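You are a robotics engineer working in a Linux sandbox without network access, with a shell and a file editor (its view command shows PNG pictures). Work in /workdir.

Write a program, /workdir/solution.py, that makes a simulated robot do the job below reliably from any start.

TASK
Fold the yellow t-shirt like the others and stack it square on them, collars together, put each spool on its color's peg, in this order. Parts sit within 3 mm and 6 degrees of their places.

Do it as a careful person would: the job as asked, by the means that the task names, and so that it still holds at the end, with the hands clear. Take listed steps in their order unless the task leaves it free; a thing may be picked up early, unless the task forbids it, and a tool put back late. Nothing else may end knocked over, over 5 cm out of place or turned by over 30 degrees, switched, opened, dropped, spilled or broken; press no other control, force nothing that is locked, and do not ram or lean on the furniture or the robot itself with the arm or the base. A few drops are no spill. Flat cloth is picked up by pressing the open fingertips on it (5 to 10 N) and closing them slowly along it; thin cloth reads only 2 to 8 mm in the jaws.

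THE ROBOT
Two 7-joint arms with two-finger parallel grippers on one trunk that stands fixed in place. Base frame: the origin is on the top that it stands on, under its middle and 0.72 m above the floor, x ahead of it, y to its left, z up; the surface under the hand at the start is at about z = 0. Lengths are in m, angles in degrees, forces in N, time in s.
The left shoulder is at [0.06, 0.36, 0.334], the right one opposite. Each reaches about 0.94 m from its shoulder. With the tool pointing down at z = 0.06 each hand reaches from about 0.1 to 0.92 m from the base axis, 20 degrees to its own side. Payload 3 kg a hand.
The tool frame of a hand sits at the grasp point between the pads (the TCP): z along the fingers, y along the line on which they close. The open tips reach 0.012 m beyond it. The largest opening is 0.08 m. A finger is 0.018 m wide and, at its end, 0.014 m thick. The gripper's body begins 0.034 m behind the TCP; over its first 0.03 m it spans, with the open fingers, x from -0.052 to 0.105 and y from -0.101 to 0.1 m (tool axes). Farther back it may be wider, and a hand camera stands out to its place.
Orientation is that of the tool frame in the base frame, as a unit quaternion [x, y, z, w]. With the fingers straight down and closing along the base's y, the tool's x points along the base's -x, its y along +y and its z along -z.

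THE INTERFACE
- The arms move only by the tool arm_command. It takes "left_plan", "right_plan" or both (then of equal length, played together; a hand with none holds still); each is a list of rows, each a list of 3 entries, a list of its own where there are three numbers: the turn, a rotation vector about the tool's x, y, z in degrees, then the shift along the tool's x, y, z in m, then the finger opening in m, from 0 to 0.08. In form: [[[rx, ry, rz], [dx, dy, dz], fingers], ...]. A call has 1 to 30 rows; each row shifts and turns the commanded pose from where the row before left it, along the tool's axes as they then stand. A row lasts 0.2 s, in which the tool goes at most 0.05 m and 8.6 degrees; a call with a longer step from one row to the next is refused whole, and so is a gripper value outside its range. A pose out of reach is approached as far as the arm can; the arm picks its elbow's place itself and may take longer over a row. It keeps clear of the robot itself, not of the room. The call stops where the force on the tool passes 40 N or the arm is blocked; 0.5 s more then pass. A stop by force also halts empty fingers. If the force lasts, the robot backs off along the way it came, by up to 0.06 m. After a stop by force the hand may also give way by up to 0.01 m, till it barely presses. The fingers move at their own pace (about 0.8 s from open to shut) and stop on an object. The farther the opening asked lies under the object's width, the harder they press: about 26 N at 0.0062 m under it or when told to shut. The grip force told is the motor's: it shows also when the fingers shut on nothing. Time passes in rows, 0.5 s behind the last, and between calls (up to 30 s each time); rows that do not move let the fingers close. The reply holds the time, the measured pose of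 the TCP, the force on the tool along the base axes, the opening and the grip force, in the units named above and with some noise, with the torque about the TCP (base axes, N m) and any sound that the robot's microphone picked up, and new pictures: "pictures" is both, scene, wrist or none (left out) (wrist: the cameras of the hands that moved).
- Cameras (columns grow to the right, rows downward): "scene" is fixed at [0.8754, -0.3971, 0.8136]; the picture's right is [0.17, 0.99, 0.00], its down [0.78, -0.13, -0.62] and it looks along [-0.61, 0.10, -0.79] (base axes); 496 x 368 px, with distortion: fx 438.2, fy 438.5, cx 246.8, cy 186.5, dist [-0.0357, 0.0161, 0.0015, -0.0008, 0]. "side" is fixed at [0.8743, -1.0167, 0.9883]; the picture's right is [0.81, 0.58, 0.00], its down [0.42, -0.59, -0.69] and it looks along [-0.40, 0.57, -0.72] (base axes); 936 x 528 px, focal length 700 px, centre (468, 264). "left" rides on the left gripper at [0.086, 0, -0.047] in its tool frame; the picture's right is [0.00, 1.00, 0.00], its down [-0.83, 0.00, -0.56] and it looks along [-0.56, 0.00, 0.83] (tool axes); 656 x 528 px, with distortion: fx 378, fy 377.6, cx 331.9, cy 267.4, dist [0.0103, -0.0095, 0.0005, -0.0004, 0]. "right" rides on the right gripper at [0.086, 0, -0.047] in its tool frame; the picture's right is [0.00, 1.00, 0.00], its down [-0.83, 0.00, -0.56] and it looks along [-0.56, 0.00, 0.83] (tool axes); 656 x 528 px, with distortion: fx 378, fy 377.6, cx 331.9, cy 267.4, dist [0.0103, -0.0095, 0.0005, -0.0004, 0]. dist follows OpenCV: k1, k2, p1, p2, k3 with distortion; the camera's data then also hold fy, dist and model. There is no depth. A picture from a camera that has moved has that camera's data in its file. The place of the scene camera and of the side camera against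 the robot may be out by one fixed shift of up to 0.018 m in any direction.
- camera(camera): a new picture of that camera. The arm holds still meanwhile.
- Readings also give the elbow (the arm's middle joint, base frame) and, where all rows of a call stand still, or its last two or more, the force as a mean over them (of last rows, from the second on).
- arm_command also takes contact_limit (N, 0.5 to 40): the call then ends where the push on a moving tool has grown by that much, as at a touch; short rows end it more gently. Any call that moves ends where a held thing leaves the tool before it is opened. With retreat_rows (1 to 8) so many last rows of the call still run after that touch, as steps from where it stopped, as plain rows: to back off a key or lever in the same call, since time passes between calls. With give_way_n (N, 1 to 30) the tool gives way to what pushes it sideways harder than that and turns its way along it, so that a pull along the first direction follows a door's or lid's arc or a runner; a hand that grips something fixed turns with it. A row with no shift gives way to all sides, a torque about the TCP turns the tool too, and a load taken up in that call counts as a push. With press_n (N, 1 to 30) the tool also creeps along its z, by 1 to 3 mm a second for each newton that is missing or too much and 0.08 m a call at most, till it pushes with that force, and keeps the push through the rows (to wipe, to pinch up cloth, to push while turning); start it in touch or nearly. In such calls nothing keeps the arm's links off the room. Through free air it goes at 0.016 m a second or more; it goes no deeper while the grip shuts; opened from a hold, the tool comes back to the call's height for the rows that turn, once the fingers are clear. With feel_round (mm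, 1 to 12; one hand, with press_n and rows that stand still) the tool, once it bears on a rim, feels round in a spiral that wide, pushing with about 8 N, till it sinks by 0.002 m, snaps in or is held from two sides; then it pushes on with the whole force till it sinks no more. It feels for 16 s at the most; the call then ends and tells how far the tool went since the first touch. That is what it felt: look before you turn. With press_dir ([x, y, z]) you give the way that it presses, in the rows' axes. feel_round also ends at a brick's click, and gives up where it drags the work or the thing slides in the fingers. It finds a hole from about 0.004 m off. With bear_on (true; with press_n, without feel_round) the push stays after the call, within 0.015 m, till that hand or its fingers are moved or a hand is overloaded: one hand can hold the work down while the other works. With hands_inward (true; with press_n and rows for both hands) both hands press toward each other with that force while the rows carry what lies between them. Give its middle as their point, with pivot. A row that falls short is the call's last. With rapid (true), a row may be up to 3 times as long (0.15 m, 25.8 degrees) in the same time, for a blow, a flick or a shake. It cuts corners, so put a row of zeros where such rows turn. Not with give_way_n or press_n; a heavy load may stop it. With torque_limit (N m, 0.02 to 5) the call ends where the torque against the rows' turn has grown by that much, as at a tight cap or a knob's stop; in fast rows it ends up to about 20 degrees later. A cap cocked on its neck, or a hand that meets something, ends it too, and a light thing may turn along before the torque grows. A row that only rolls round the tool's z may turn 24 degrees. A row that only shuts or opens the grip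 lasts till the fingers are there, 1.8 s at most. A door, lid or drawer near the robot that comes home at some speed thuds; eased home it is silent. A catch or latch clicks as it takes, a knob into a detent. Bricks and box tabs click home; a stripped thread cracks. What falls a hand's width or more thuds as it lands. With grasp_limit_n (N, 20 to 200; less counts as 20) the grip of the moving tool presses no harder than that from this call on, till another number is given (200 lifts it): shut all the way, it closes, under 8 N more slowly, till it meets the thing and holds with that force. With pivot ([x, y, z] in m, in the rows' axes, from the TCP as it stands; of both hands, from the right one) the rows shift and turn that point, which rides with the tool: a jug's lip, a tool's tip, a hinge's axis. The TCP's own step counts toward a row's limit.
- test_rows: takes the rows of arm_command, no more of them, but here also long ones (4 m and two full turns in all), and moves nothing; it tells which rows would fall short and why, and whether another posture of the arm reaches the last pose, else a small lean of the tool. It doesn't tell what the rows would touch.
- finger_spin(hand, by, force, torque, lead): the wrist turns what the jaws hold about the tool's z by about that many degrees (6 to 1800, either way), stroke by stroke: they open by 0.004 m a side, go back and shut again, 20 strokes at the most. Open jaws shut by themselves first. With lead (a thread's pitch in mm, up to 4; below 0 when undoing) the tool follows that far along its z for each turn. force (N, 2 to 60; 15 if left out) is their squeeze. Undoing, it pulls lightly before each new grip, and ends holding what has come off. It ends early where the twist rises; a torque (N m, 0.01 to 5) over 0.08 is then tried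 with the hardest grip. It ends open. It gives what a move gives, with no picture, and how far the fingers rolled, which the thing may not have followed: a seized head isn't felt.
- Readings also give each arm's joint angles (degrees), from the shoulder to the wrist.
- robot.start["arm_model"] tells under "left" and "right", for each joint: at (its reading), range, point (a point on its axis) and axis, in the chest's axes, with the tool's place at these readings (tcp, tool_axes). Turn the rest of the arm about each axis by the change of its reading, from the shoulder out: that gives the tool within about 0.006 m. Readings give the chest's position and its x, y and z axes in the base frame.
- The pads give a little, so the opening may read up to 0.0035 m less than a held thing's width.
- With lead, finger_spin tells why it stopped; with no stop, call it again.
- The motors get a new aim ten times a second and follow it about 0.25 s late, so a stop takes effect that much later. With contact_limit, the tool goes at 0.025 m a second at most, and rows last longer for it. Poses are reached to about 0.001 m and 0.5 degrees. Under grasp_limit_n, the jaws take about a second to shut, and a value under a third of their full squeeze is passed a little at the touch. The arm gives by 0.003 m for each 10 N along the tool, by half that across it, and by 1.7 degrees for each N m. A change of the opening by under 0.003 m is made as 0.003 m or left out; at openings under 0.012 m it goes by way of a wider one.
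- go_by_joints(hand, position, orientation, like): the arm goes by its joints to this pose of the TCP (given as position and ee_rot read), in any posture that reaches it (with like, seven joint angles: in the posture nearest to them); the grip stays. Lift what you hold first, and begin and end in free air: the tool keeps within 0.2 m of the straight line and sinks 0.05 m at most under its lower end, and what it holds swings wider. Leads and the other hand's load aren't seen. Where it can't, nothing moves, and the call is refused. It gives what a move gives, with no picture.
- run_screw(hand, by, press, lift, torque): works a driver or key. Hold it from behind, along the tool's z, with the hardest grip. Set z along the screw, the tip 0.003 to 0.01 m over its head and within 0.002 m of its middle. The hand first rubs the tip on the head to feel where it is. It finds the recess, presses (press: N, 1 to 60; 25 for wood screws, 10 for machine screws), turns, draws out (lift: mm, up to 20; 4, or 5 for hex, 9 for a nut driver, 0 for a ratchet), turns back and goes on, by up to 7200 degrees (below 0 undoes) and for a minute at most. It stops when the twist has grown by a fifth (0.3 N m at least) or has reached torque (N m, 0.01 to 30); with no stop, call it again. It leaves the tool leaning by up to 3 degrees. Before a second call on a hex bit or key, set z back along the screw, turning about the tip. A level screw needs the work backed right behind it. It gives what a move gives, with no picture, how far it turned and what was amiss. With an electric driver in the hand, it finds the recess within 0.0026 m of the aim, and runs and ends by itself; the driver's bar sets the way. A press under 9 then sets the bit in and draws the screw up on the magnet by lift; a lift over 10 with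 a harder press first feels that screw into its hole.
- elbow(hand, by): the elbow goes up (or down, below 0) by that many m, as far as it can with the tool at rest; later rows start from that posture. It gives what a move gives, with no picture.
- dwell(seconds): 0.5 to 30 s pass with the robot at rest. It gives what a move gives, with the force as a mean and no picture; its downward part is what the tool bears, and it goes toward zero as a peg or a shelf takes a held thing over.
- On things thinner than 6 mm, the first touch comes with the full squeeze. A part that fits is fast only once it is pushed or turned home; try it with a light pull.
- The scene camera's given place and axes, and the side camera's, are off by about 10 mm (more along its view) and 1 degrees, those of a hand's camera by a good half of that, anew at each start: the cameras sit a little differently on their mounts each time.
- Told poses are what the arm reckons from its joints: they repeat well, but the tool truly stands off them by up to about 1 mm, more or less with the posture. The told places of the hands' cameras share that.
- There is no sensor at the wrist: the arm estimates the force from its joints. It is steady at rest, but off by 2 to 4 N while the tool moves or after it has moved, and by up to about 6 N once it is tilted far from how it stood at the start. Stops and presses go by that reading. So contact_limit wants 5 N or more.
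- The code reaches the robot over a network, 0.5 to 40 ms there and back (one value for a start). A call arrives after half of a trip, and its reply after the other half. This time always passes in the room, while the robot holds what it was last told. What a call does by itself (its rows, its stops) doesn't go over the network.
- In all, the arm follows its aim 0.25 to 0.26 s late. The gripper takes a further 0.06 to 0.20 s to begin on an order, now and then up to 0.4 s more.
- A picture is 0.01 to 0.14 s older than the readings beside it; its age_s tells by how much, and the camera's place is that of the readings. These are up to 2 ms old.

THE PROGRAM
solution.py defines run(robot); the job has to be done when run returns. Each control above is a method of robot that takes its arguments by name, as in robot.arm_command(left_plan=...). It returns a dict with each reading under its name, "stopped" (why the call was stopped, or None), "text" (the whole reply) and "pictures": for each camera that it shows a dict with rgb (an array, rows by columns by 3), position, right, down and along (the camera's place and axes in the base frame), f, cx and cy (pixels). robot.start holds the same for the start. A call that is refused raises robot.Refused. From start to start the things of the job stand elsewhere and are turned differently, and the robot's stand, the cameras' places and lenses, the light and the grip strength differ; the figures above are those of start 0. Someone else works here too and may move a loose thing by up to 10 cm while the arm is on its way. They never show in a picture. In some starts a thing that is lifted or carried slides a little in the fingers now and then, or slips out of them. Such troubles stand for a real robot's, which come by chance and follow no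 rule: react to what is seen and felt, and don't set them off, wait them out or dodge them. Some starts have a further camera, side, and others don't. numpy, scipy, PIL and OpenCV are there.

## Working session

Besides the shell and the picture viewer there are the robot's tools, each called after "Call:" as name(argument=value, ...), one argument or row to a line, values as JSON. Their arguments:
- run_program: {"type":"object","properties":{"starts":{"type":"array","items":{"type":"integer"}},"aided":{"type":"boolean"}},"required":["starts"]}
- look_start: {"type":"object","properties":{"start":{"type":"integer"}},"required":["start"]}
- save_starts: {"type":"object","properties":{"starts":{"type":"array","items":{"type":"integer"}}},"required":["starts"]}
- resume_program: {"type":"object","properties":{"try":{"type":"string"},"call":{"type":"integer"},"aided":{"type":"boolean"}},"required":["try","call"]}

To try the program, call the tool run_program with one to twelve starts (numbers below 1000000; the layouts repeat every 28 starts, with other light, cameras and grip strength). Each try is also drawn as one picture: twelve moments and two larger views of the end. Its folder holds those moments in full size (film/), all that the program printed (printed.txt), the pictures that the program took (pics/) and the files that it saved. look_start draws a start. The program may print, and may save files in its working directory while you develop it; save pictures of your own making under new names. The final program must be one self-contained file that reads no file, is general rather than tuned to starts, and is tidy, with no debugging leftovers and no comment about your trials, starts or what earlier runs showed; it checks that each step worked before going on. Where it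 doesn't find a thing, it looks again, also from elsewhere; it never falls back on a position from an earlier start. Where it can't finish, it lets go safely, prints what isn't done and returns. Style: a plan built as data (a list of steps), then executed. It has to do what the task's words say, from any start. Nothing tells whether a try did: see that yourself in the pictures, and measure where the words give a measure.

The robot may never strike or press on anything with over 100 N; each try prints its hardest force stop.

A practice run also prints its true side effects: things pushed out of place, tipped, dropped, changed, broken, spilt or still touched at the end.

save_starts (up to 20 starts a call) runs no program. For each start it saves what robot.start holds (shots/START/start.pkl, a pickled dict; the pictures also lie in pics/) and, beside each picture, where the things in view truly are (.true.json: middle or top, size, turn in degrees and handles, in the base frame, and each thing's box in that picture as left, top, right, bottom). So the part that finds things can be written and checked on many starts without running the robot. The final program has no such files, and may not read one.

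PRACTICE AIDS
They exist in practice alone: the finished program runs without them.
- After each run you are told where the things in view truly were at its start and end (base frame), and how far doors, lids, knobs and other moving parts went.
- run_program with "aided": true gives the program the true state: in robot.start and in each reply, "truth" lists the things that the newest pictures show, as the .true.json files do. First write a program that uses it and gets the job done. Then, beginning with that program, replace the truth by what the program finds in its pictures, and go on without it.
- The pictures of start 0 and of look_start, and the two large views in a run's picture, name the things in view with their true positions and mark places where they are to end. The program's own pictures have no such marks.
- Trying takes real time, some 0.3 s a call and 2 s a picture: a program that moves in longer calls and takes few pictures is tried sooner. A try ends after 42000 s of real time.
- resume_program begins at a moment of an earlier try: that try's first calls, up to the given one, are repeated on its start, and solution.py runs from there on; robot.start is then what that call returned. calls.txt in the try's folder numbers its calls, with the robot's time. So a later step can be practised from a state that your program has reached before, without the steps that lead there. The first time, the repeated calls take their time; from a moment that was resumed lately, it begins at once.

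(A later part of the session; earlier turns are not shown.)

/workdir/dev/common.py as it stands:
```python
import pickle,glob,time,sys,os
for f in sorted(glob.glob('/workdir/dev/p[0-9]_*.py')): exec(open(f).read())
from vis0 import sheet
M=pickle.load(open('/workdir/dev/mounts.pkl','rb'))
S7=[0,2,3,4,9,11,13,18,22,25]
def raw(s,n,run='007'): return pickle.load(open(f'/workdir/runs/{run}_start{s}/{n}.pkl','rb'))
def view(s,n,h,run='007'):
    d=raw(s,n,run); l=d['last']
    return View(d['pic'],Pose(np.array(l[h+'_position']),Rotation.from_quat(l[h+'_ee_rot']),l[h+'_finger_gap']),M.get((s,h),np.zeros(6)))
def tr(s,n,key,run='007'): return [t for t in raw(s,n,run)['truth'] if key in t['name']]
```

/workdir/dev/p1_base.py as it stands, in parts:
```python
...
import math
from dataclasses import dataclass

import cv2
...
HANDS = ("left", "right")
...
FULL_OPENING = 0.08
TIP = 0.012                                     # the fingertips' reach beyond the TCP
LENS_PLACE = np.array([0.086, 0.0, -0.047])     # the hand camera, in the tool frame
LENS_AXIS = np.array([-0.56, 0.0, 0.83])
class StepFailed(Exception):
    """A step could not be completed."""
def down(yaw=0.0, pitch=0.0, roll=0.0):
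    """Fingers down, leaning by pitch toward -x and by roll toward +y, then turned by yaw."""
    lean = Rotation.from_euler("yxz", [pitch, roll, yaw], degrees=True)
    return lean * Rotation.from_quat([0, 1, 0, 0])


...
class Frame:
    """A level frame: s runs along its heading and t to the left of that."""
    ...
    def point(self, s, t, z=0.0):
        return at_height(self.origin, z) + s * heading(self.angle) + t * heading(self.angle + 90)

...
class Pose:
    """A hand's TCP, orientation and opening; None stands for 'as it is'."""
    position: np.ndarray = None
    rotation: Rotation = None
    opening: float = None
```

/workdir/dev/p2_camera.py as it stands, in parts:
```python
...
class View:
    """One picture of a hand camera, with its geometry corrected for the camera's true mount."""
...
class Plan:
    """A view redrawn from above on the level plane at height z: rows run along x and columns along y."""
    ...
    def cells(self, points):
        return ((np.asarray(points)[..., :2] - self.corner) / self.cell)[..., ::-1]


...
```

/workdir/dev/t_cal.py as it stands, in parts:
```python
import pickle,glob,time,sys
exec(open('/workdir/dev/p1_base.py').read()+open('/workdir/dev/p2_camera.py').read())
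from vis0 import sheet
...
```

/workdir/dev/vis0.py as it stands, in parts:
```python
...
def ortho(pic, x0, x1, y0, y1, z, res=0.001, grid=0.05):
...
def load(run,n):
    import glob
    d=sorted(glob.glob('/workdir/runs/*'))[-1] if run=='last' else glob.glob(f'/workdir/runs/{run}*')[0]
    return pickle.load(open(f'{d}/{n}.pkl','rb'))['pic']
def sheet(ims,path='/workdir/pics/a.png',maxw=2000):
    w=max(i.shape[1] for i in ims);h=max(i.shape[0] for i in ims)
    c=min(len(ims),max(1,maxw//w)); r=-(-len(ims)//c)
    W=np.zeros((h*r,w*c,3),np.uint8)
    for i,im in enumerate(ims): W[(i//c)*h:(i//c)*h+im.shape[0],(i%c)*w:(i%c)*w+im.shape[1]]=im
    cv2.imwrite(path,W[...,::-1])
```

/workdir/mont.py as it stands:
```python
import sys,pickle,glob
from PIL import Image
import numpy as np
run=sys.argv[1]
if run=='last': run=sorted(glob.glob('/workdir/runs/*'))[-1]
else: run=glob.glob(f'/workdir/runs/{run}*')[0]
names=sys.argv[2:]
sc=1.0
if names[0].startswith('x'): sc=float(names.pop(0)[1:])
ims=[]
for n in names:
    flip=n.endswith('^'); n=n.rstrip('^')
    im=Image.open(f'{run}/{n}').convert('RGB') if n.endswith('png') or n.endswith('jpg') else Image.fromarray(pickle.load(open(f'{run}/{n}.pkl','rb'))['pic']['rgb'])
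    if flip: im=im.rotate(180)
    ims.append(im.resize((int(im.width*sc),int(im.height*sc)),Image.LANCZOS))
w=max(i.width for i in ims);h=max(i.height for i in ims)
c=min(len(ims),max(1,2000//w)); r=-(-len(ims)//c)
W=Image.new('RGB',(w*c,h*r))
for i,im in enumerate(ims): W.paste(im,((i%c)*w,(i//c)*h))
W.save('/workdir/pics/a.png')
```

View /workdir/pics/a.png

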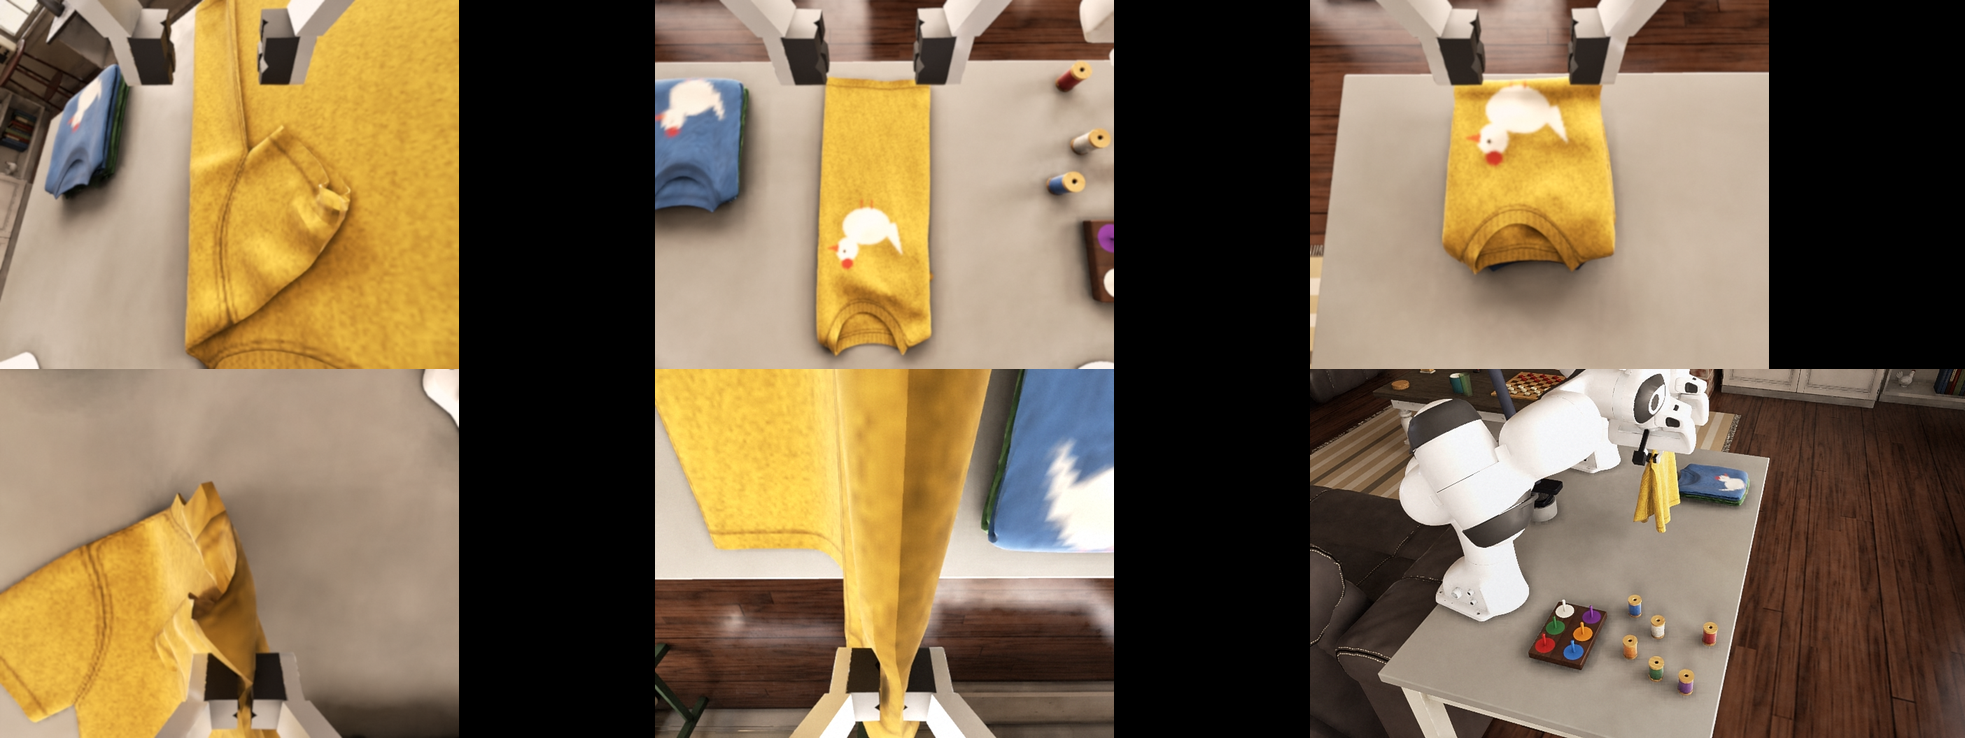

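View /workdir/start0/pics/000_side.png

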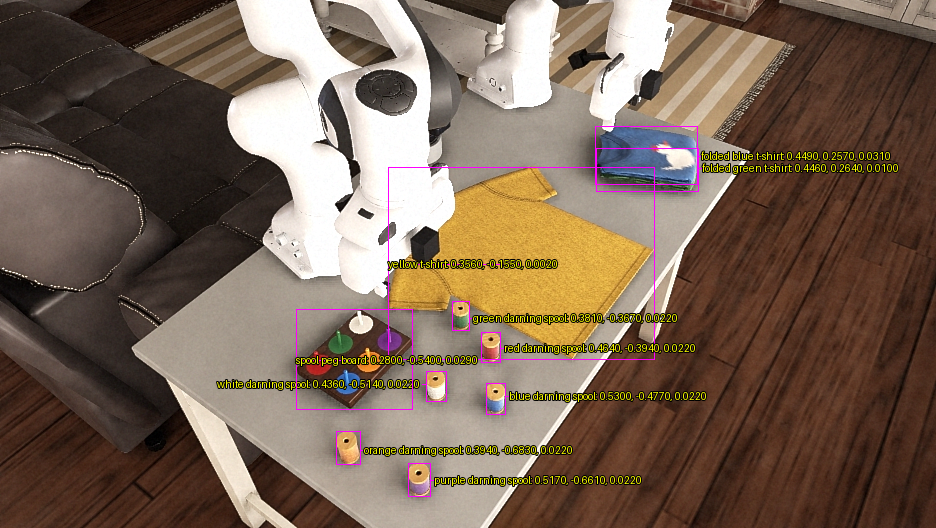

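```bash
cd /workdir/dev; cat > t_a.py <<'E'
from common import *
ims=[]
for s in [0,3,4,13,18,22]:
    for n in ('pile0','pile1'):
        v=view(s,n,'left'); t=tr(s,'pile0','blue t-')[0]
        p=Plan(v,t['centre'],(0.33,0.33),0.036)
        im=p.rgb.copy(); F=Frame(np.array(t['centre']),t['yaw']-90)
        c=p.cells([F.point(a*0.1145,b*0.0945) for a,b in((1,1),(1,-1),(-1,-1),(-1,1))])
        cv2.polylines(im,[(c*16).astype(np.int32)],True,(255,0,0),1,cv2.LINE_AA,4)
        ims.append(im)
sheet(ims)
E
python t_a.py; grep -h -A12 "test_rows" ../runs/00[345]*/printed.txt | head -30; cat e3.py | head -40
```

```text
DRY = 0.03
def thing(r, name):
    return [t for t in r["truth"] if t["name"] == name][0]
def tip(p, r):
    return np.array(p, float) - r.apply([0, 0, 0.012]) + [0, 0, DRY]
def W(p, r, gap=None): return (tip(p, r), r, gap)
def run(robot):
    g = Rig(robot)
    def mv(tag, **kw):
        g.move(**kw); g.show(tag); g.note()
    yc = thing(robot.start, "yellow t-shirt")["centre"][1]
    mv("look", left=[([0.45, 0.28, 0.28], down(0, 25))], right=[([0.55, -0.15, 0.25], down(0, 0))])
    pile = thing(robot.camera(camera="left"), "folded blue t-shirt"); print(pile)
    w = 0.04
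    yf = yc + 0.09
    N, F = 0.268, 0.565
    ln, lf = 0.13, 0.05
    mv("pre1", left=[W([N, yf + ln + w / 2, 0.1], down(0, 20), w), W([N, yf + ln + w / 2, 0.004], down(0, 15), w)],
       right=[W([F, yf + lf + w / 2, 0.1], down(), w), W([F, yf + lf + w / 2, 0.004], down(), w)])
    g.snap("scene", "s1")
    mv("fold1", left=[W([N, yf, ln], down(0, 15), 0), W([N, yf - ln + 0.015, 0.02], down(0, 10, 25), 0)],
       right=[W([F, yf, lf], down(), 0), W([F, yf - lf + 0.015, 0.02], down(0, 0, 25), 0)])
    g.snap("scene", "s2")
    N, F = 0.21, 0.555
    mv("pre2", left=[W([0.26, yf - 0.1, 0.08], down(0, 10, 10), w), W([N, yf, 0.06], down(0, 10), w), W([N, yf, 0.004], down(0, 10), w)],
       right=[W([F, yf - 0.05, 0.08], down(), w), W([F, yf, 0.06], down(), w), W([F, yf, 0.004], down(), w)])
    mv("drag", left=[W([N, 0.13, 0.13], down(0, 25), 0)], right=[W([F, 0.13, 0.13], down(), 0)])
    g.snap("scene", "s3")
    mv("apex", left=[W([N, 0.05, 0.17], down(0, 15), 0)], right=[W([F, 0.05, 0.17], down(), 0)])
    mv("fold2", left=[W([N, -0.11, 0.02], down(0, 10, 25), 0)], right=[W([F, -0.11, 0.02], down(0, 0, 25), 0)])
    g.snap("scene", "s4")
    mv("up", left=[W([0.25, -0.08, 0.10], down(0, 10, 0), w), W([0.36, 0.16, 0.15], down(-90, -10), w)], right=[W([F, -0.15, 0.10], down(), w), W([0.42, -0.2, 0.15], down(90, -10), w)])
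    ys, a = -0.03, 0.07
    mv("pre3", left=[W([0.37, ys + a, 0.06], down(-90, -10), w), W([0.37, ys + a, 0.01], down(-90, -10), w)], right=[W([0.37, ys - a, 0.06], down(90, -10), w), W([0.37, ys - a, 0.01], down(90, -10), w)])
    g.snap("scene", "s5")
    mv("lift3", left=[W([0.37, ys + a, 0.3], down(-90, -10), 0)], right=[W([0.37, ys - a, 0.3], down(90, -10), 0)])
    th = pile["yaw"] - 90
    c = np.array(pile["centre"]); u = np.array([math.cos(math.radians(th)), math.sin(math.radians(th)), 0]); v = np.array([-u[1], u[0], 0]); c[2] = 0
    def both(s, z, pl, pr): return dict(left=[W(c + s * u + a * v + [0, 0, z], down(th - 90, pl), 0)], right=[W(c + s * u - a * v + [0, 0, z], down(th + 90, pr), 0)])
    mv("over", **both(-0.11, 0.28, -10, -20))
```

View /workdir/pics/a.png

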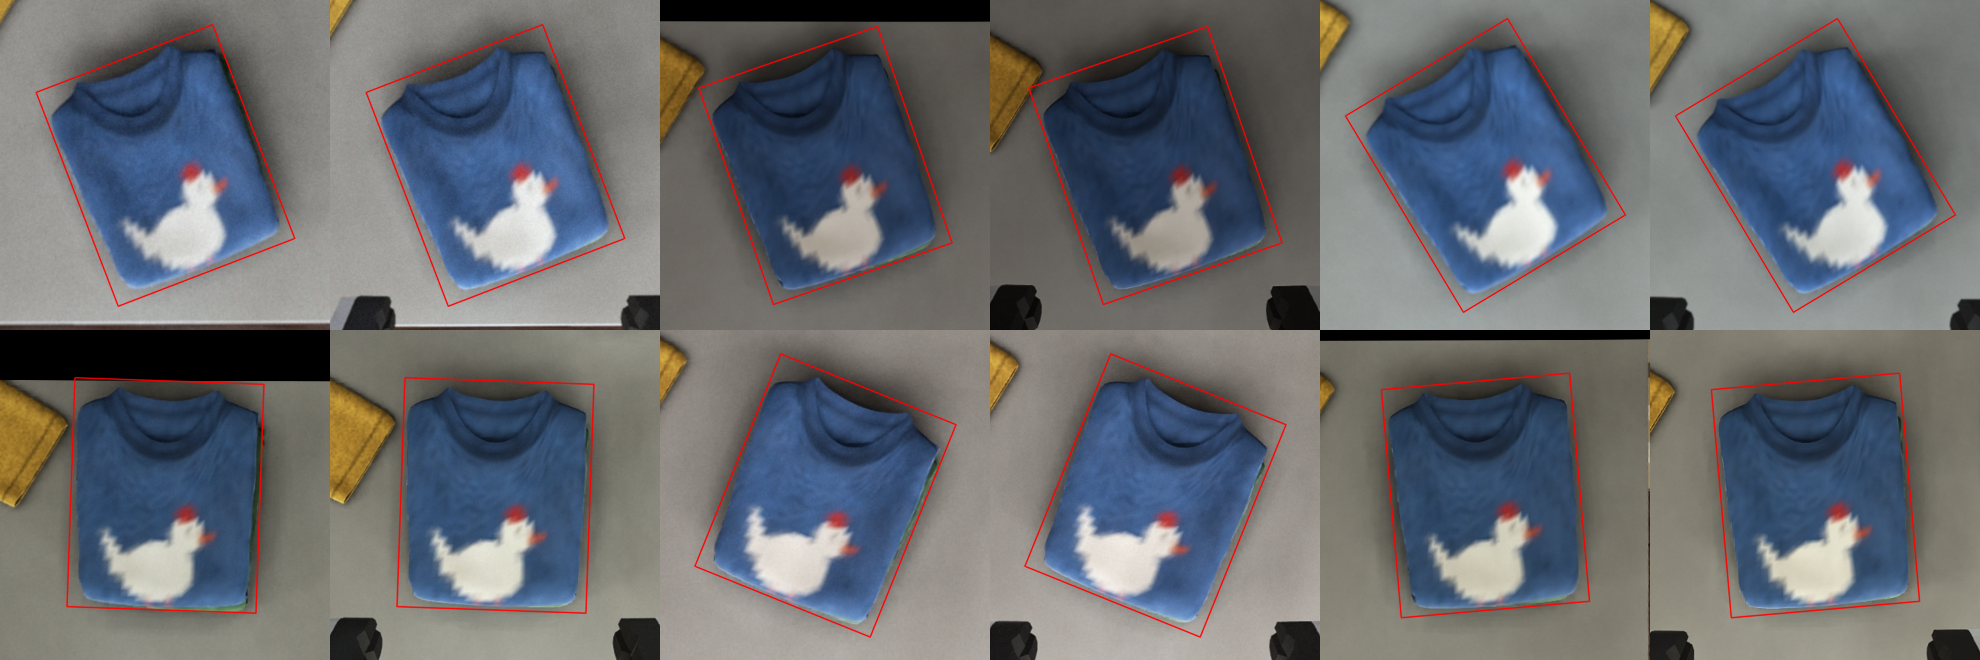

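```bash
cd /workdir; for s in 1 3 4 5; do echo == $s; head -8 runs/006_start$s/printed.txt | cut -c1-230; done; python mont.py 006_start3 x0.9 p1l^ film/01*.png 2>/dev/null || (ls runs/006_start3/film; python mont.py 006_start3 x0.9 p1l^ film/$(ls runs/006_start3/film | sed -n 2p)); python - <<'E'
import pickle
for s in (1,3,4,5):
    l=pickle.load(open(f'/workdir/runs/006_start{s}/p1l.pkl','rb'))['last']
    print(s,l['left_joint angles'],l['left_position'],l['left_ft_force'],l['left_ft_torque'],l['stopped'])
print(l['text'])
E
```

```text
== 1
{'w': 0.04, 'bite': 0.025, 'fix': 1, 'roll': 25, 'sweep': 0.02}
pressed t=7.9 l p=[0.2713 0.1839 0.0161] F=[ 3.  -1.3  1.9] gap=0.0399 g=0 | r p=[0.566  0.1065 0.0145] F=[ 1.  -1.3  6.7] gap=0.0400 g=0 |
pinched t=10.2 l p=[0.2719 0.1641 0.0166] F=[ 4.  -2.6  1.9] gap=0.0033 g=5 | r p=[0.566  0.0878 0.0145] F=[-0.4  1.4  8.4] gap=0.0030 g=3 |
folded t=14.6 l p=[ 0.2702 -0.0882  0.0243] F=[4.3 0.3 1.1] gap=0.0033 g=5 | r p=[ 0.5643 -0.0112  0.0216] F=[ 0.2  0.9 -0.9] gap=0.0029 g=3 |
top t=19.2 l p=[ 0.2857 -0.0988  0.1357] F=[ 2.4 -1.  -0.9] gap=0.0303 g=0 | r p=[ 0.548  -0.0979  0.1258] F=[-1.7  0.2 -2.1] gap=0.0298 g=0 |
     left_joint angles: [50.1, 24.0, 14.0, 114.8, -4.4, 66.8, 68.8]
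     left hand out of reach, approached as far as the arm can: row 2 (row 2: the arm would meet the other arm; short by 0.037 m and 4.0 degrees)
     right_joint angles: [-46.2, 51.4, 68.4, 128.0, -53.5, 36.0, 56.5]
== 3
{'w': 0.032, 'bite': 0.017, 'fix': 1, 'roll': 25, 'sweep': 0.02}
pressed t=8.8 l p=[0.2704 0.1901 0.016 ] F=[-1.1 -3.5  6.7] gap=0.0317 g=0 | r p=[0.5657 0.1117 0.0148] F=[-1.5  0.7  6.6] gap=0.0320 g=1 |
STOPPED stopped in row 9 (left hand): the force on the tool passed its limit at 52 N (the readings are from after the stop); the commanded pose is now the measured one
pinched t=11.1 l p=[0.271  0.1747 0.0154] F=[-1.8  1.1 22.2] gap=0.0022 g=12 | r p=[0.5653 0.0981 0.015 ] F=[0.1 0.1 1.6] gap=0.0000 g=0 |
folded t=15.2 l p=[ 0.2712 -0.0959  0.026 ] F=[ 0.3 -0.8 -0.1] gap=0.0022 g=12 | r p=[ 0.5652 -0.0185  0.0254] F=[-0.5  1.1  1.6] gap=0.0000 g=0 |
top t=19.8 l p=[ 0.2862 -0.1047  0.139 ] F=[ 0.3 -1.3 -1.4] gap=0.0302 g=0 | r p=[ 0.5488 -0.1035  0.129 ] F=[-2.4  0.5  1. ] gap=0.0299 g=0 |
     left_joint angles: [50.0, 24.3, 14.5, 113.8, -4.8, 67.2, 69.4]
     left hand out of reach, approached as far as the arm can: row 2 (row 2: the arm would meet the other arm; short by 0.035 m and 3.0 degrees)
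== 4
{'w': 0.04, 'bite': 0.035, 'fix': 0, 'roll': 0, 'sweep': 0.06}
pressed t=8.4 l p=[0.271  0.1744 0.0157] F=[0.7 0.  8.7] gap=0.0400 g=0 | r p=[0.5646 0.0982 0.0147] F=[-0.6 -0.5  6.7] gap=0.0400 g=0 |
STOPPED stopped in row 8 (left hand): the force on the tool passed its limit at 50 N (the readings are from after the stop); the commanded pose is now the measured one
pinched t=11.7 l p=[0.2718 0.1738 0.0159] F=[ 1.8 -0.4 13.6] gap=0.0040 g=3 | r p=[0.565  0.0986 0.0152] F=[ 0.1  0.5 -0.6] gap=0.0039 g=21 |
folded t=15.3 l p=[ 0.2711 -0.053   0.026 ] F=[0.7 1.2 0.7] gap=0.0040 g=4 | r p=[0.5651 0.0259 0.0263] F=[0.6 1.4 0.4] gap=0.0038 g=21 |
top t=20.0 l p=[ 0.2768 -0.1088  0.1179] F=[-0.7 -0.6  0.7] gap=0.0300 g=0 | r p=[ 0.5571 -0.0682  0.1181] F=[1.6 2.  2. ] gap=0.0298 g=0 |
     left_joint angles: [53.2, 17.4, 10.1, 130.6, 10.4, 37.5, 54.4]
     left hand out of reach, approached as far as the arm can: row 1 (row 1: the arm would meet the other arm; short by 0.023 m and 1.0 degrees)
== 5
{'w': 0.05, 'bite': 0.025, 'fix': 1, 'roll': 40, 'sweep': 0.03}
pressed t=7.7 l p=[0.2703 0.1892 0.0157] F=[1.7 0.1 7. ] gap=0.0500 g=0 | r p=[0.5659 0.1118 0.0142] F=[-0.3 -0.2  7.9] gap=0.0500 g=1 |
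pinched t=10.0 l p=[0.2705 0.1643 0.0158] F=[ 2.4  2.4 12.6] gap=0.0035 g=2 | r p=[0.5663 0.088  0.0144] F=[-1.6  1.8  6. ] gap=0.0053 g=2 |
folded t=14.1 l p=[ 0.2688 -0.0892  0.0501] F=[-0.2  0.  -1.4] gap=0.0025 g=21 | r p=[ 0.5646 -0.0138  0.0493] F=[-1.6  0.2 -0.5] gap=0.0037 g=21 |
top t=18.7 l p=[ 0.2822 -0.1098  0.1547] F=[-0.3  0.4 -0.3] gap=0.0295 g=0 | r p=[ 0.5549 -0.0801  0.1395] F=[-1.4  0.4 -0.2] gap=0.0297 g=0 |
     left_joint angles: [25.0, 42.6, 48.9, 99.2, -27.0, 92.2, 88.5]
     left hand out of reach, approached as far as the arm can: row 1 (row 1: the arm would meet the other arm; short by 0.01 m and 2.0 degrees)
     right_joint angles: [-54.5, 72.9, 74.8, 127.3, -65.4, 36.5, 57.2]
00_0s.png
01_7s.png
02_15s.png
03_22s.png
04_29s.png
05_34s.png
06_34s.png
07_42s.png
08_53s.png
09_55s.png
10_62s.png
11_65s.png
1 [33.1, 14.6, 10.5, 163.8, 31.6, 14.5, 12.0] [0.2719, 0.1641, 0.0166] [4.0, -2.6, 1.9] [0.21, 0.25, -0.01] None
3 [33.0, 14.4, 9.5, 164.7, 31.5, 14.4, 10.9] [0.271, 0.1747, 0.0154] [-1.8, 1.1, 22.2] [-0.23, -0.1, -0.07] stopped in row 9 (left hand): the force on the tool passed its limit at 52 N (the readings are from after the stop); the commanded pose is now the measured one
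4 [34.6, 14.4, 8.3, 164.3, 33.9, 14.9, 8.9] [0.2718, 0.1738, 0.0159] [1.8, -0.4, 13.6] [-0.14, -0.02, 0.1] stopped in row 8 (left hand): the force on the tool passed its limit at 50 N (the readings are from after the stop); the commanded pose is now the measured one
5 [-17.7, 23.6, 41.4, 163.3, -37.4, 15.5, 60.5] [0.2705, 0.1643, 0.0158] [2.4, 2.4, 12.6] [-0.02, 0.2, -0.01] None
clock: 10.0
left_position: [0.2705, 0.1643, 0.0158]
left_ee_rot: [0.0, 0.992, -0.002, -0.129]
left_ft_force: [2.4, 2.4, 12.6]
left_ft_torque: [-0.02, 0.2, -0.01]
left_finger_gap: 0.0035
left_grip_force: 2.4
left_joint angles: [-17.7, 23.6, 41.4, 163.3, -37.4, 15.5, 60.5]
left_elbow: [0.251, 0.364, 0.599]
right_position: [0.5663, 0.088, 0.0144]
right_ee_rot: [0.002, 1.0, -0.001, 0.004]
right_ft_force: [-1.6, 1.8, 6.0]
right_ft_torque: [-0.03, 0.0, -0.12]
right_finger_gap: 0.0053
right_grip_force: 2.2
right_joint angles: [23.2, 51.5, 20.5, 93.7, -26.1, 39.3, 57.1]
right_elbow: [0.3198, -0.217, 0.47]
left joints allow a turn about the tool's z of: [290.0, -110.0]
right joints allow a turn about the tool's z of: [100.0, -280.0]
chest position: [-0.0001, -0.0003, 0.334]
chest axes: [[1.0, 0.0, 0.0002], [0.0, 1.0, 0.0001], [-0.0002, -0.0001, 1.0]]
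```

View /workdir/pics/a.png

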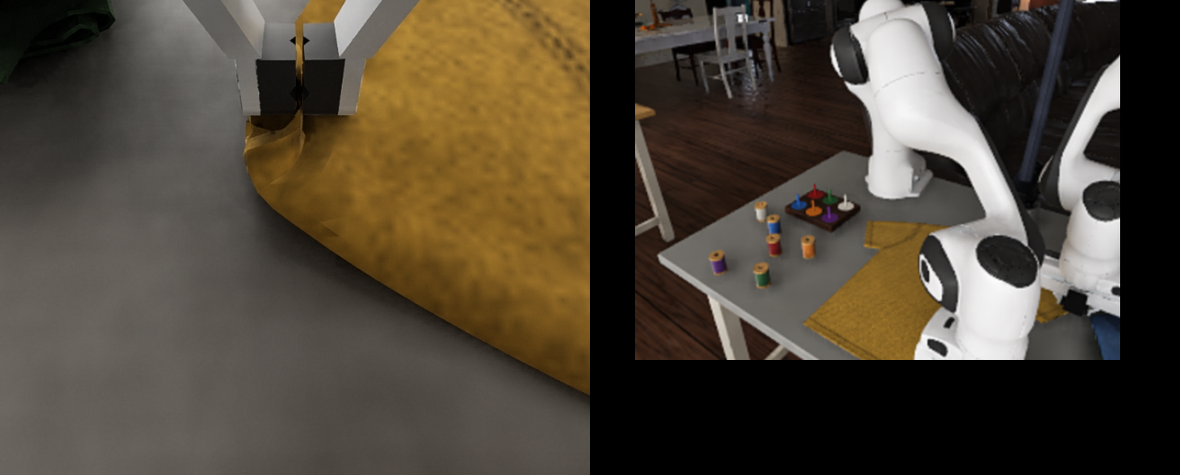

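```bash
cd /workdir
cat > dev/p3_rig.py <<'E'


# ---------------------------------------------------------------- motion

def tip_at(point, rotation, opening=None):
    """The pose that puts the fingertips on a point."""
    return Pose(point - rotation.apply([0, 0, TIP]), rotation, opening)


def aimed_at(point, away, rotation):
    """The pose from which the hand camera looks straight at a point from that far away."""
    return Pose(point - rotation.apply(LENS_PLACE + away * LENS_AXIS), rotation, FULL_OPENING)


class Rig:
    """The two arms with their cameras. A path is a list of poses; the hands' paths are played in step."""

    ROWS_PER_CALL = 30

    def __init__(self, robot):
        self.robot, self.reply = robot, robot.start
        self.asked = dict.fromkeys(HANDS, FULL_OPENING)
        self.mounts = {hand: np.zeros(6) for hand in HANDS}

    def pose(self, hand):
        return Pose(np.array(self.reply[hand + "_position"]), Rotation.from_quat(self.reply[hand + "_ee_rot"]),
                    self.reply[hand + "_finger_gap"])

    def shifted(self, hand, shift, opening=None):
        return Pose(self.pose(hand).position + shift, opening=opening)

    def rows(self, paths, step, turn):
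        """The rows of each hand, with at most that step and turn in a row."""
        now = {hand: replace(self.pose(hand), opening=self.asked[hand]) for hand in paths}
        plans = {hand: [] for hand in paths}
        for poses in itertools.zip_longest(*paths.values(), fillvalue=Pose()):
            goals = {hand: pose.completed(now[hand]) for hand, pose in zip(paths, poses)}
            shifts = {hand: goals[hand].position - now[hand].position for hand in paths}
            turns = {hand: (now[hand].rotation.inv() * goals[hand].rotation).as_rotvec(degrees=True) for hand in paths}
            count = max(1, *(math.ceil(max(np.linalg.norm(shifts[hand]) / step, np.linalg.norm(turns[hand]) / turn))
                             for hand in paths))
            for hand, index in itertools.product(paths, range(count)):
                facing = now[hand].rotation * Rotation.from_rotvec(turns[hand] * index / count, degrees=True)
                opening = np.interp(index + 1, [0, count], [now[hand].opening, goals[hand].opening])
                plans[hand].append([(turns[hand] / count).tolist(), facing.inv().apply(shifts[hand] / count).tolist(),
                                    float(np.clip(opening, 0, FULL_OPENING))])
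            now = goals
        return plans

    def attempt(self, paths, step=0.045, **options):
        """Follow the paths; returns why the arms ended early, or None."""
        plans = self.rows(paths, step, turn=8.0)
        for first in range(0, max(map(len, plans.values())), self.ROWS_PER_CALL):
            part = {hand: rows[first:first + self.ROWS_PER_CALL] for hand, rows in plans.items()}
            self.reply = self.robot.arm_command(**{hand + "_plan": rows for hand, rows in part.items()}, **options)
            self.asked.update({hand: rows[-1][2] for hand, rows in part.items()})
            if self.reply["stopped"]:
                return self.reply["stopped"]
            if "out of reach" in self.reply["text"]:
                return "a pose is out of reach"
        return None

    def move(self, paths, step=0.045, **options):
        trouble = self.attempt(paths, step, **options)
        if trouble:
            raise StepFailed(trouble)

    def can_follow(self, paths):
        plans = self.rows(paths, step=0.3, turn=45.0)
        text = self.robot.test_rows(**{hand + "_plan": rows for hand, rows in plans.items()})["text"]
        return text

    def look(self, hand):
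        self.reply = self.robot.dwell(seconds=0.5)
        return View(self.robot.camera(camera=hand)["pictures"][hand], self.pose(hand), self.mounts[hand])
E
python - <<'E'
import re
p='/workdir/dev/p1_base.py'; s=open(p).read()
s=s.replace("from dataclasses import dataclass\n","from dataclasses import dataclass, replace\n")
s=s.replace('''    opening: float = None
''','''    opening: float = None

    def completed(self, other):
        return replace(other, **{name: value for name, value in vars(self).items() if value is not None})
''')
open(p,'w').write(s)
E
cat > dev/e6.py <<'E'
def across(frame, side, out, back):
    return down(frame.angle - 90 * side, -out, -side * back)
def run(robot):
    g = Rig(robot)
    S = Frame(np.array([0.372, -0.03, 0]), 0)
    g.move({"left": [tip_at(S.point(0, 0.2, 0.28), down(-45, 0), 0)], "right": [tip_at(S.point(0, -0.3, 0.28), down(45, 0), 0)]})
    g.move({h: [tip_at(S.point(0, 0.066 * k, z), across(S, k, 10, 0), 0) for z in (0.2, 0.05, 0.28)] for h, k in zip(HANDS, (1, -1))})
    shown = set(); log = []
    for x, y, th in itertools.product((0.33, 0.40, 0.47), (0.19, 0.28, 0.37), (-25, 0, 31)):
        P = Frame(np.array([x, y, 0]), th)
        for back0, back1, outl, outr in [(0, 0, 10, 20), (0, 0, 10, 30), (0, 0, 0, 40), (20, 0, 5, 30), (20, 20, 5, 30), (40, 0, 5, 30), (40, 20, 5, 30), (40, 30, 0, 20), (60, 30, 0, 20), (60, 40, 0, 30), (50, 30, -10, 30)]:
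            paths = {h: [tip_at(P.point(s, 0.066 * k, z), across(P, k, o, back0 + (back1 - back0) * f)) for s, z, f in ((-0.105, 0.28, 0), (-0.1, 0.24, 0), (0, 0.165, 0.5), (0.09, 0.06, 1), (0.11, 0.14, 1))] for h, k, o in (("left", 1, outl), ("right", -1, outr))}
            t = g.can_follow(paths)
            log.append(((x, y, th), (back0, back1, outl, outr), t))
    import pickle; pickle.dump(log, open("log.pkl", "wb"))
E
cat dev/p1_base.py dev/p2_camera.py dev/p3_rig.py dev/e6.py > solution.py
```

```text
(no output)
```

Call:
run_program(
  starts=[1],
  aided=true,
)

```text
start 1: the program ran to its end; ended at 17 s after 299 calls; force stops 0; side effects: none; picture: runs/008_start1/film.png
truly, at the start (base frame, m): yellow t-shirt middle [0.356, -0.055, 0.002], its own corners (two of the hem, then the upper outer ends) [[0.587, 0.112, 0.002], [0.588, -0.221, 0.002], [0.241, -0.307, 0.003], [0.241, 0.197, 0.003]], the middle of its top edge [0.153, -0.055, 0.002], 100% lying open; red darning spool middle [0.383, -0.364, 0.022], turned 115.0 degrees; green darning spool middle [0.455, -0.48, 0.022], turned -65.0 degrees; white darning spool middle [0.54, -0.314, 0.022], turned -90.0 degrees; blue darning spool middle [0.477, -0.255, 0.022], turned 69.0 degrees; orange darning spool middle [0.529, -0.548, 0.022], turned -21.0 degrees; purple darning spool middle [0.566, -0.41, 0.022], turned -144.0 degrees; spool peg board middle [0.28, -0.44, 0.029], turned 90.0 degrees
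truly, at the end (base frame, m): yellow t-shirt middle [0.356, -0.055, 0.002], its own corners (two of the hem, then the upper outer ends) [[0.587, 0.112, 0.002], [0.588, -0.221, 0.002], [0.241, -0.307, 0.003], [0.241, 0.197, 0.003]], the middle of its top edge [0.153, -0.055, 0.002], 100% lying open; red darning spool middle [0.383, -0.364, 0.022], turned 115.0 degrees; green darning spool middle [0.455, -0.48, 0.022], turned -65.0 degrees; white darning spool middle [0.54, -0.314, 0.022], turned -90.0 degrees; blue darning spool middle [0.477, -0.255, 0.022], turned 69.0 degrees; orange darning spool middle [0.529, -0.548, 0.022], turned -21.0 degrees; purple darning spool middle [0.566, -0.41, 0.022], turned -144.0 degrees; folded blue t-shirt middle [0.453, 0.335, 0.031], turned 88.0 degrees; folded green t-shirt middle [0.454, 0.346, 0.01], turned 85.0 degrees
```

```bash
cd /workdir; python - <<'E'
import pickle,re,collections
L=pickle.load(open('runs/008_start1/log.pkl','rb'))
c=collections.Counter(re.sub(r'[-\d.]+','#',t)[:400] for _,_,t in L)
for k,v in c.most_common(5): print(v,repr(k))
print(L[0][2]); print(L[-1][2])
E
```

```text
208 'every row is in reach'
22 'right hand would fall short: row #, # (row #: the arm is stretched; short by # m and # degrees; no clear posture reaches the last pose from here)'
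14 'right hand would fall short: row #, #, # (row #: the arm is stretched; short by # m and # degrees; no clear posture reaches the last pose from here)'
6 'right hand would fall short: row # (row #: the arm is stretched; short by # m and # degrees; no clear posture reaches the last pose from here)'
6 'right hand would fall short: row #, #, #, #, # (row #: the arm is stretched; short by # m and # degrees; no clear posture reaches the last pose from here)'
left hand would fall short: row 3 (row 3: the arm would meet the robot's body; short by 0.015 m and 0.0 degrees; another posture of the arm reaches the last pose)
right hand would fall short: row 2, 3, 4, 5, 6 (row 2: the arm is stretched; short by 0.013 m and 2.0 degrees; no clear posture reaches the last pose from here)
```

```bash
cd /workdir; python - <<'E'
import pickle,re,collections
L=pickle.load(open('runs/008_start1/log.pkl','rb'))
cands=[]
for _,c,_ in L:
    if c not in cands: cands.append(c)
print(cands)
rows=collections.OrderedDict()
for p,c,t in L:
    if t.startswith('every'): k='ok'
    else:
        k=''
        for l in t.split('\n'):
            k+=l[0].upper()+('s' if 'stretched' in l else 'b' if 'body' in l else 'o' if 'other arm' in l else 'j' if 'joint' in l else '?')+re.search(r'row (\d+)',l).group(1)
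    rows.setdefault(p,[]).append(k)
for p,r in rows.items(): print('%-20s'%(p,),' '.join('%-7s'%k for k in r))
E
```

```text
[(0, 0, 10, 20), (0, 0, 10, 30), (0, 0, 0, 40), (20, 0, 5, 30), (20, 20, 5, 30), (40, 0, 5, 30), (40, 20, 5, 30), (40, 30, 0, 20), (60, 30, 0, 20), (60, 40, 0, 30), (50, 30, -10, 30)]
(0.33, 0.19, -25)    Lb3     ok      Lb4     ok      ok      ok      ok      ok      ok      ok      ok     
(0.33, 0.19, 0)      Lb1     Lb1     Lj2     ok      ok      ok      ok      ok      ok      ok      ok     
(0.33, 0.19, 31)     Lj1     Lj1     Lb4     ok      ok      ok      ok      ok      ok      ok      ok     
(0.33, 0.28, -25)    Lb3     Lb3     Lb3     ok      ok      ok      ok      ok      ok      ok      ok     
(0.33, 0.28, 0)      Lb2Ro2  Lb2     Lb2Rj3  ok      ok      ok      ok      ok      ok      ok      ok     
(0.33, 0.28, 31)     Lj1Rj3  Lj1Rj3  Lj1     Lb2     Lb2     ok      ok      Rs6     Rs6     Rs5     ok     
(0.33, 0.37, -25)    Lo3Ro2  ok      Lo3Ro2  Lo3Ro2  Lo3Ro2  ok      ok      ok      ok      ok      ok     
(0.33, 0.37, 0)      Lb2Ro2  Lb2Ro2  Lb2     ok      ok      ok      ok      ok      ok      ok      ok     
(0.33, 0.37, 31)     Lb2Ro2  Lb2Ro2  Lb2Ro2  Lb3     Lb3Rs5  ok      Rs5     Rs5     Rs4     Rs4     Rs5    
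(0.4, 0.19, -25)     ok      ok      ok      ok      ok      ok      ok      ok      ok      ok      ok     
(0.4, 0.19, 0)       ok      ok      ok      ok      ok      ok      ok      ok      ok      ok      ok     
(0.4, 0.19, 31)      Lo3     Lo4     ok      ok      ok      ok      ok      ok      ok      Rs5     ok     
(0.4, 0.28, -25)     ok      ok      ok      ok      ok      ok      ok      ok      ok      ok      ok     
(0.4, 0.28, 0)       ok      ok      ok      ok      ok      ok      ok      ok      ok      ok      ok     
(0.4, 0.28, 31)      Lj2     Lj2     ok      ok      Rs5     ok      Rs6     Rs5     Rs4     Rs5     Rs5    
(0.4, 0.37, -25)     ok      ok      ok      ok      ok      ok      ok      ok      ok      ok      ok     
(0.4, 0.37, 0)       ok      ok      ok      ok      ok      ok      ok      ok      ok      ok      ok     
(0.4, 0.37, 31)      Lj3Rs5  Lj3Rs5  Rs6     Rs5     Rs5     Rs5     Rs4     Rs4     Rs2     Rs4     Rs4    
(0.47, 0.19, -25)    ok      ok      ok      ok      ok      ok      ok      ok      ok      ok      ok     
(0.47, 0.19, 0)      ok      ok      ok      ok      ok      ok      ok      ok      ok      ok      ok     
(0.47, 0.19, 31)     ok      ok      ok      ok      Rs5     ok      Rs6     Rs5     Rs5     Rs5     Rs5    
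(0.47, 0.28, -25)    ok      ok      ok      ok      ok      ok      ok      ok      ok      ok      ok     
(0.47, 0.28, 0)      ok      ok      ok      ok      ok      ok      ok      ok      ok      ok      ok     
(0.47, 0.28, 31)     Rs5     ok      ok      ok      Rs4     ok      Rs5     Rs4     Rs2     Rs4     Rs4    
(0.47, 0.37, -25)    ok      ok      ok      ok      ok      ok      ok      ok      ok      ok      ok     
(0.47, 0.37, 0)      ok      ok      ok      ok      ok      ok      ok      Rs5     Rs4     Rs5     Rs5    
(0.47, 0.37, 31)     Rs5     Rs5     Rs5     Rs5     Rs4     Rs4     Rs4     Rs2     Rs2     Rs2     Rs2    
```

```bash
cd /workdir/dev; cat > t_a.py <<'E'
from vis0 import *
ims=[]
for n in ('t1','t2'):
  for s in [1,3,4,5]:
    ims.append(ortho(load(f'006_start{s}',n),0.1,0.63,-0.3,0.15,0.005))
sheet(ims)
E
python t_a.py; cd ..; python - <<'E'
import pickle
for s in range(0,12):
    st=pickle.load(open(f'/workdir/shots/{s}/start.pkl','rb')); print(s,st['left_position'],st['right_position'],st['left_ee_rot'],list(st['pictures']))
E
```

```text
0 [0.4841, -0.0279, 0.3137] [0.399, -0.5214, 0.2912] [-0.001, 1.0, 0.0, -0.001] ['scene', 'right', 'left', 'side']
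1 [0.5502, -0.1064, 0.3431] [0.4146, -0.5039, 0.3022] [-0.001, 1.0, 0.0, 0.001] ['scene', 'right', 'left', 'side']
2 [0.5957, -0.0273, 0.297] [0.4454, -0.4706, 0.3526] [0.0, 1.0, 0.0, 0.0] ['scene', 'right', 'left', 'side']
3 [0.5539, -0.0777, 0.3234] [0.4328, -0.5009, 0.3523] [-0.001, 1.0, 0.0, 0.0] ['scene', 'right', 'left', 'side']
4 [0.4844, -0.0283, 0.3157] [0.4558, -0.4938, 0.2779] [0.0, 1.0, 0.0, 0.0] ['scene', 'right', 'left', 'side']
5 [0.5188, -0.0998, 0.2574] [0.4218, -0.5237, 0.3523] [-0.001, 1.0, 0.0, 0.0] ['scene', 'right', 'left', 'side']
6 [0.5622, -0.0533, 0.2747] [0.3692, -0.5159, 0.3164] [0.0, 1.0, 0.0, 0.0] ['scene', 'right', 'left', 'side']
7 [0.5895, -0.006, 0.3128] [0.3276, -0.4891, 0.2863] [-0.001, 1.0, 0.0, -0.001] ['scene', 'right', 'left', 'side']
8 [0.6117, -0.0241, 0.2512] [0.378, -0.456, 0.3003] [-0.001, 1.0, 0.0, 0.0] ['scene', 'right', 'left', 'side']
9 [0.5552, -0.0538, 0.3068] [0.3607, -0.459, 0.35] [0.0, 1.0, 0.0, 0.0] ['scene', 'right', 'left', 'side']
10 [0.4846, -0.0265, 0.3342] [0.4513, -0.4711, 0.3357] [-0.001, 1.0, 0.0, 0.0] ['scene', 'right', 'left', 'side']
11 [0.577, -0.1118, 0.2666] [0.3469, -0.4404, 0.2891] [-0.001, 1.0, 0.0, 0.0] ['scene', 'right', 'left', 'side']
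```

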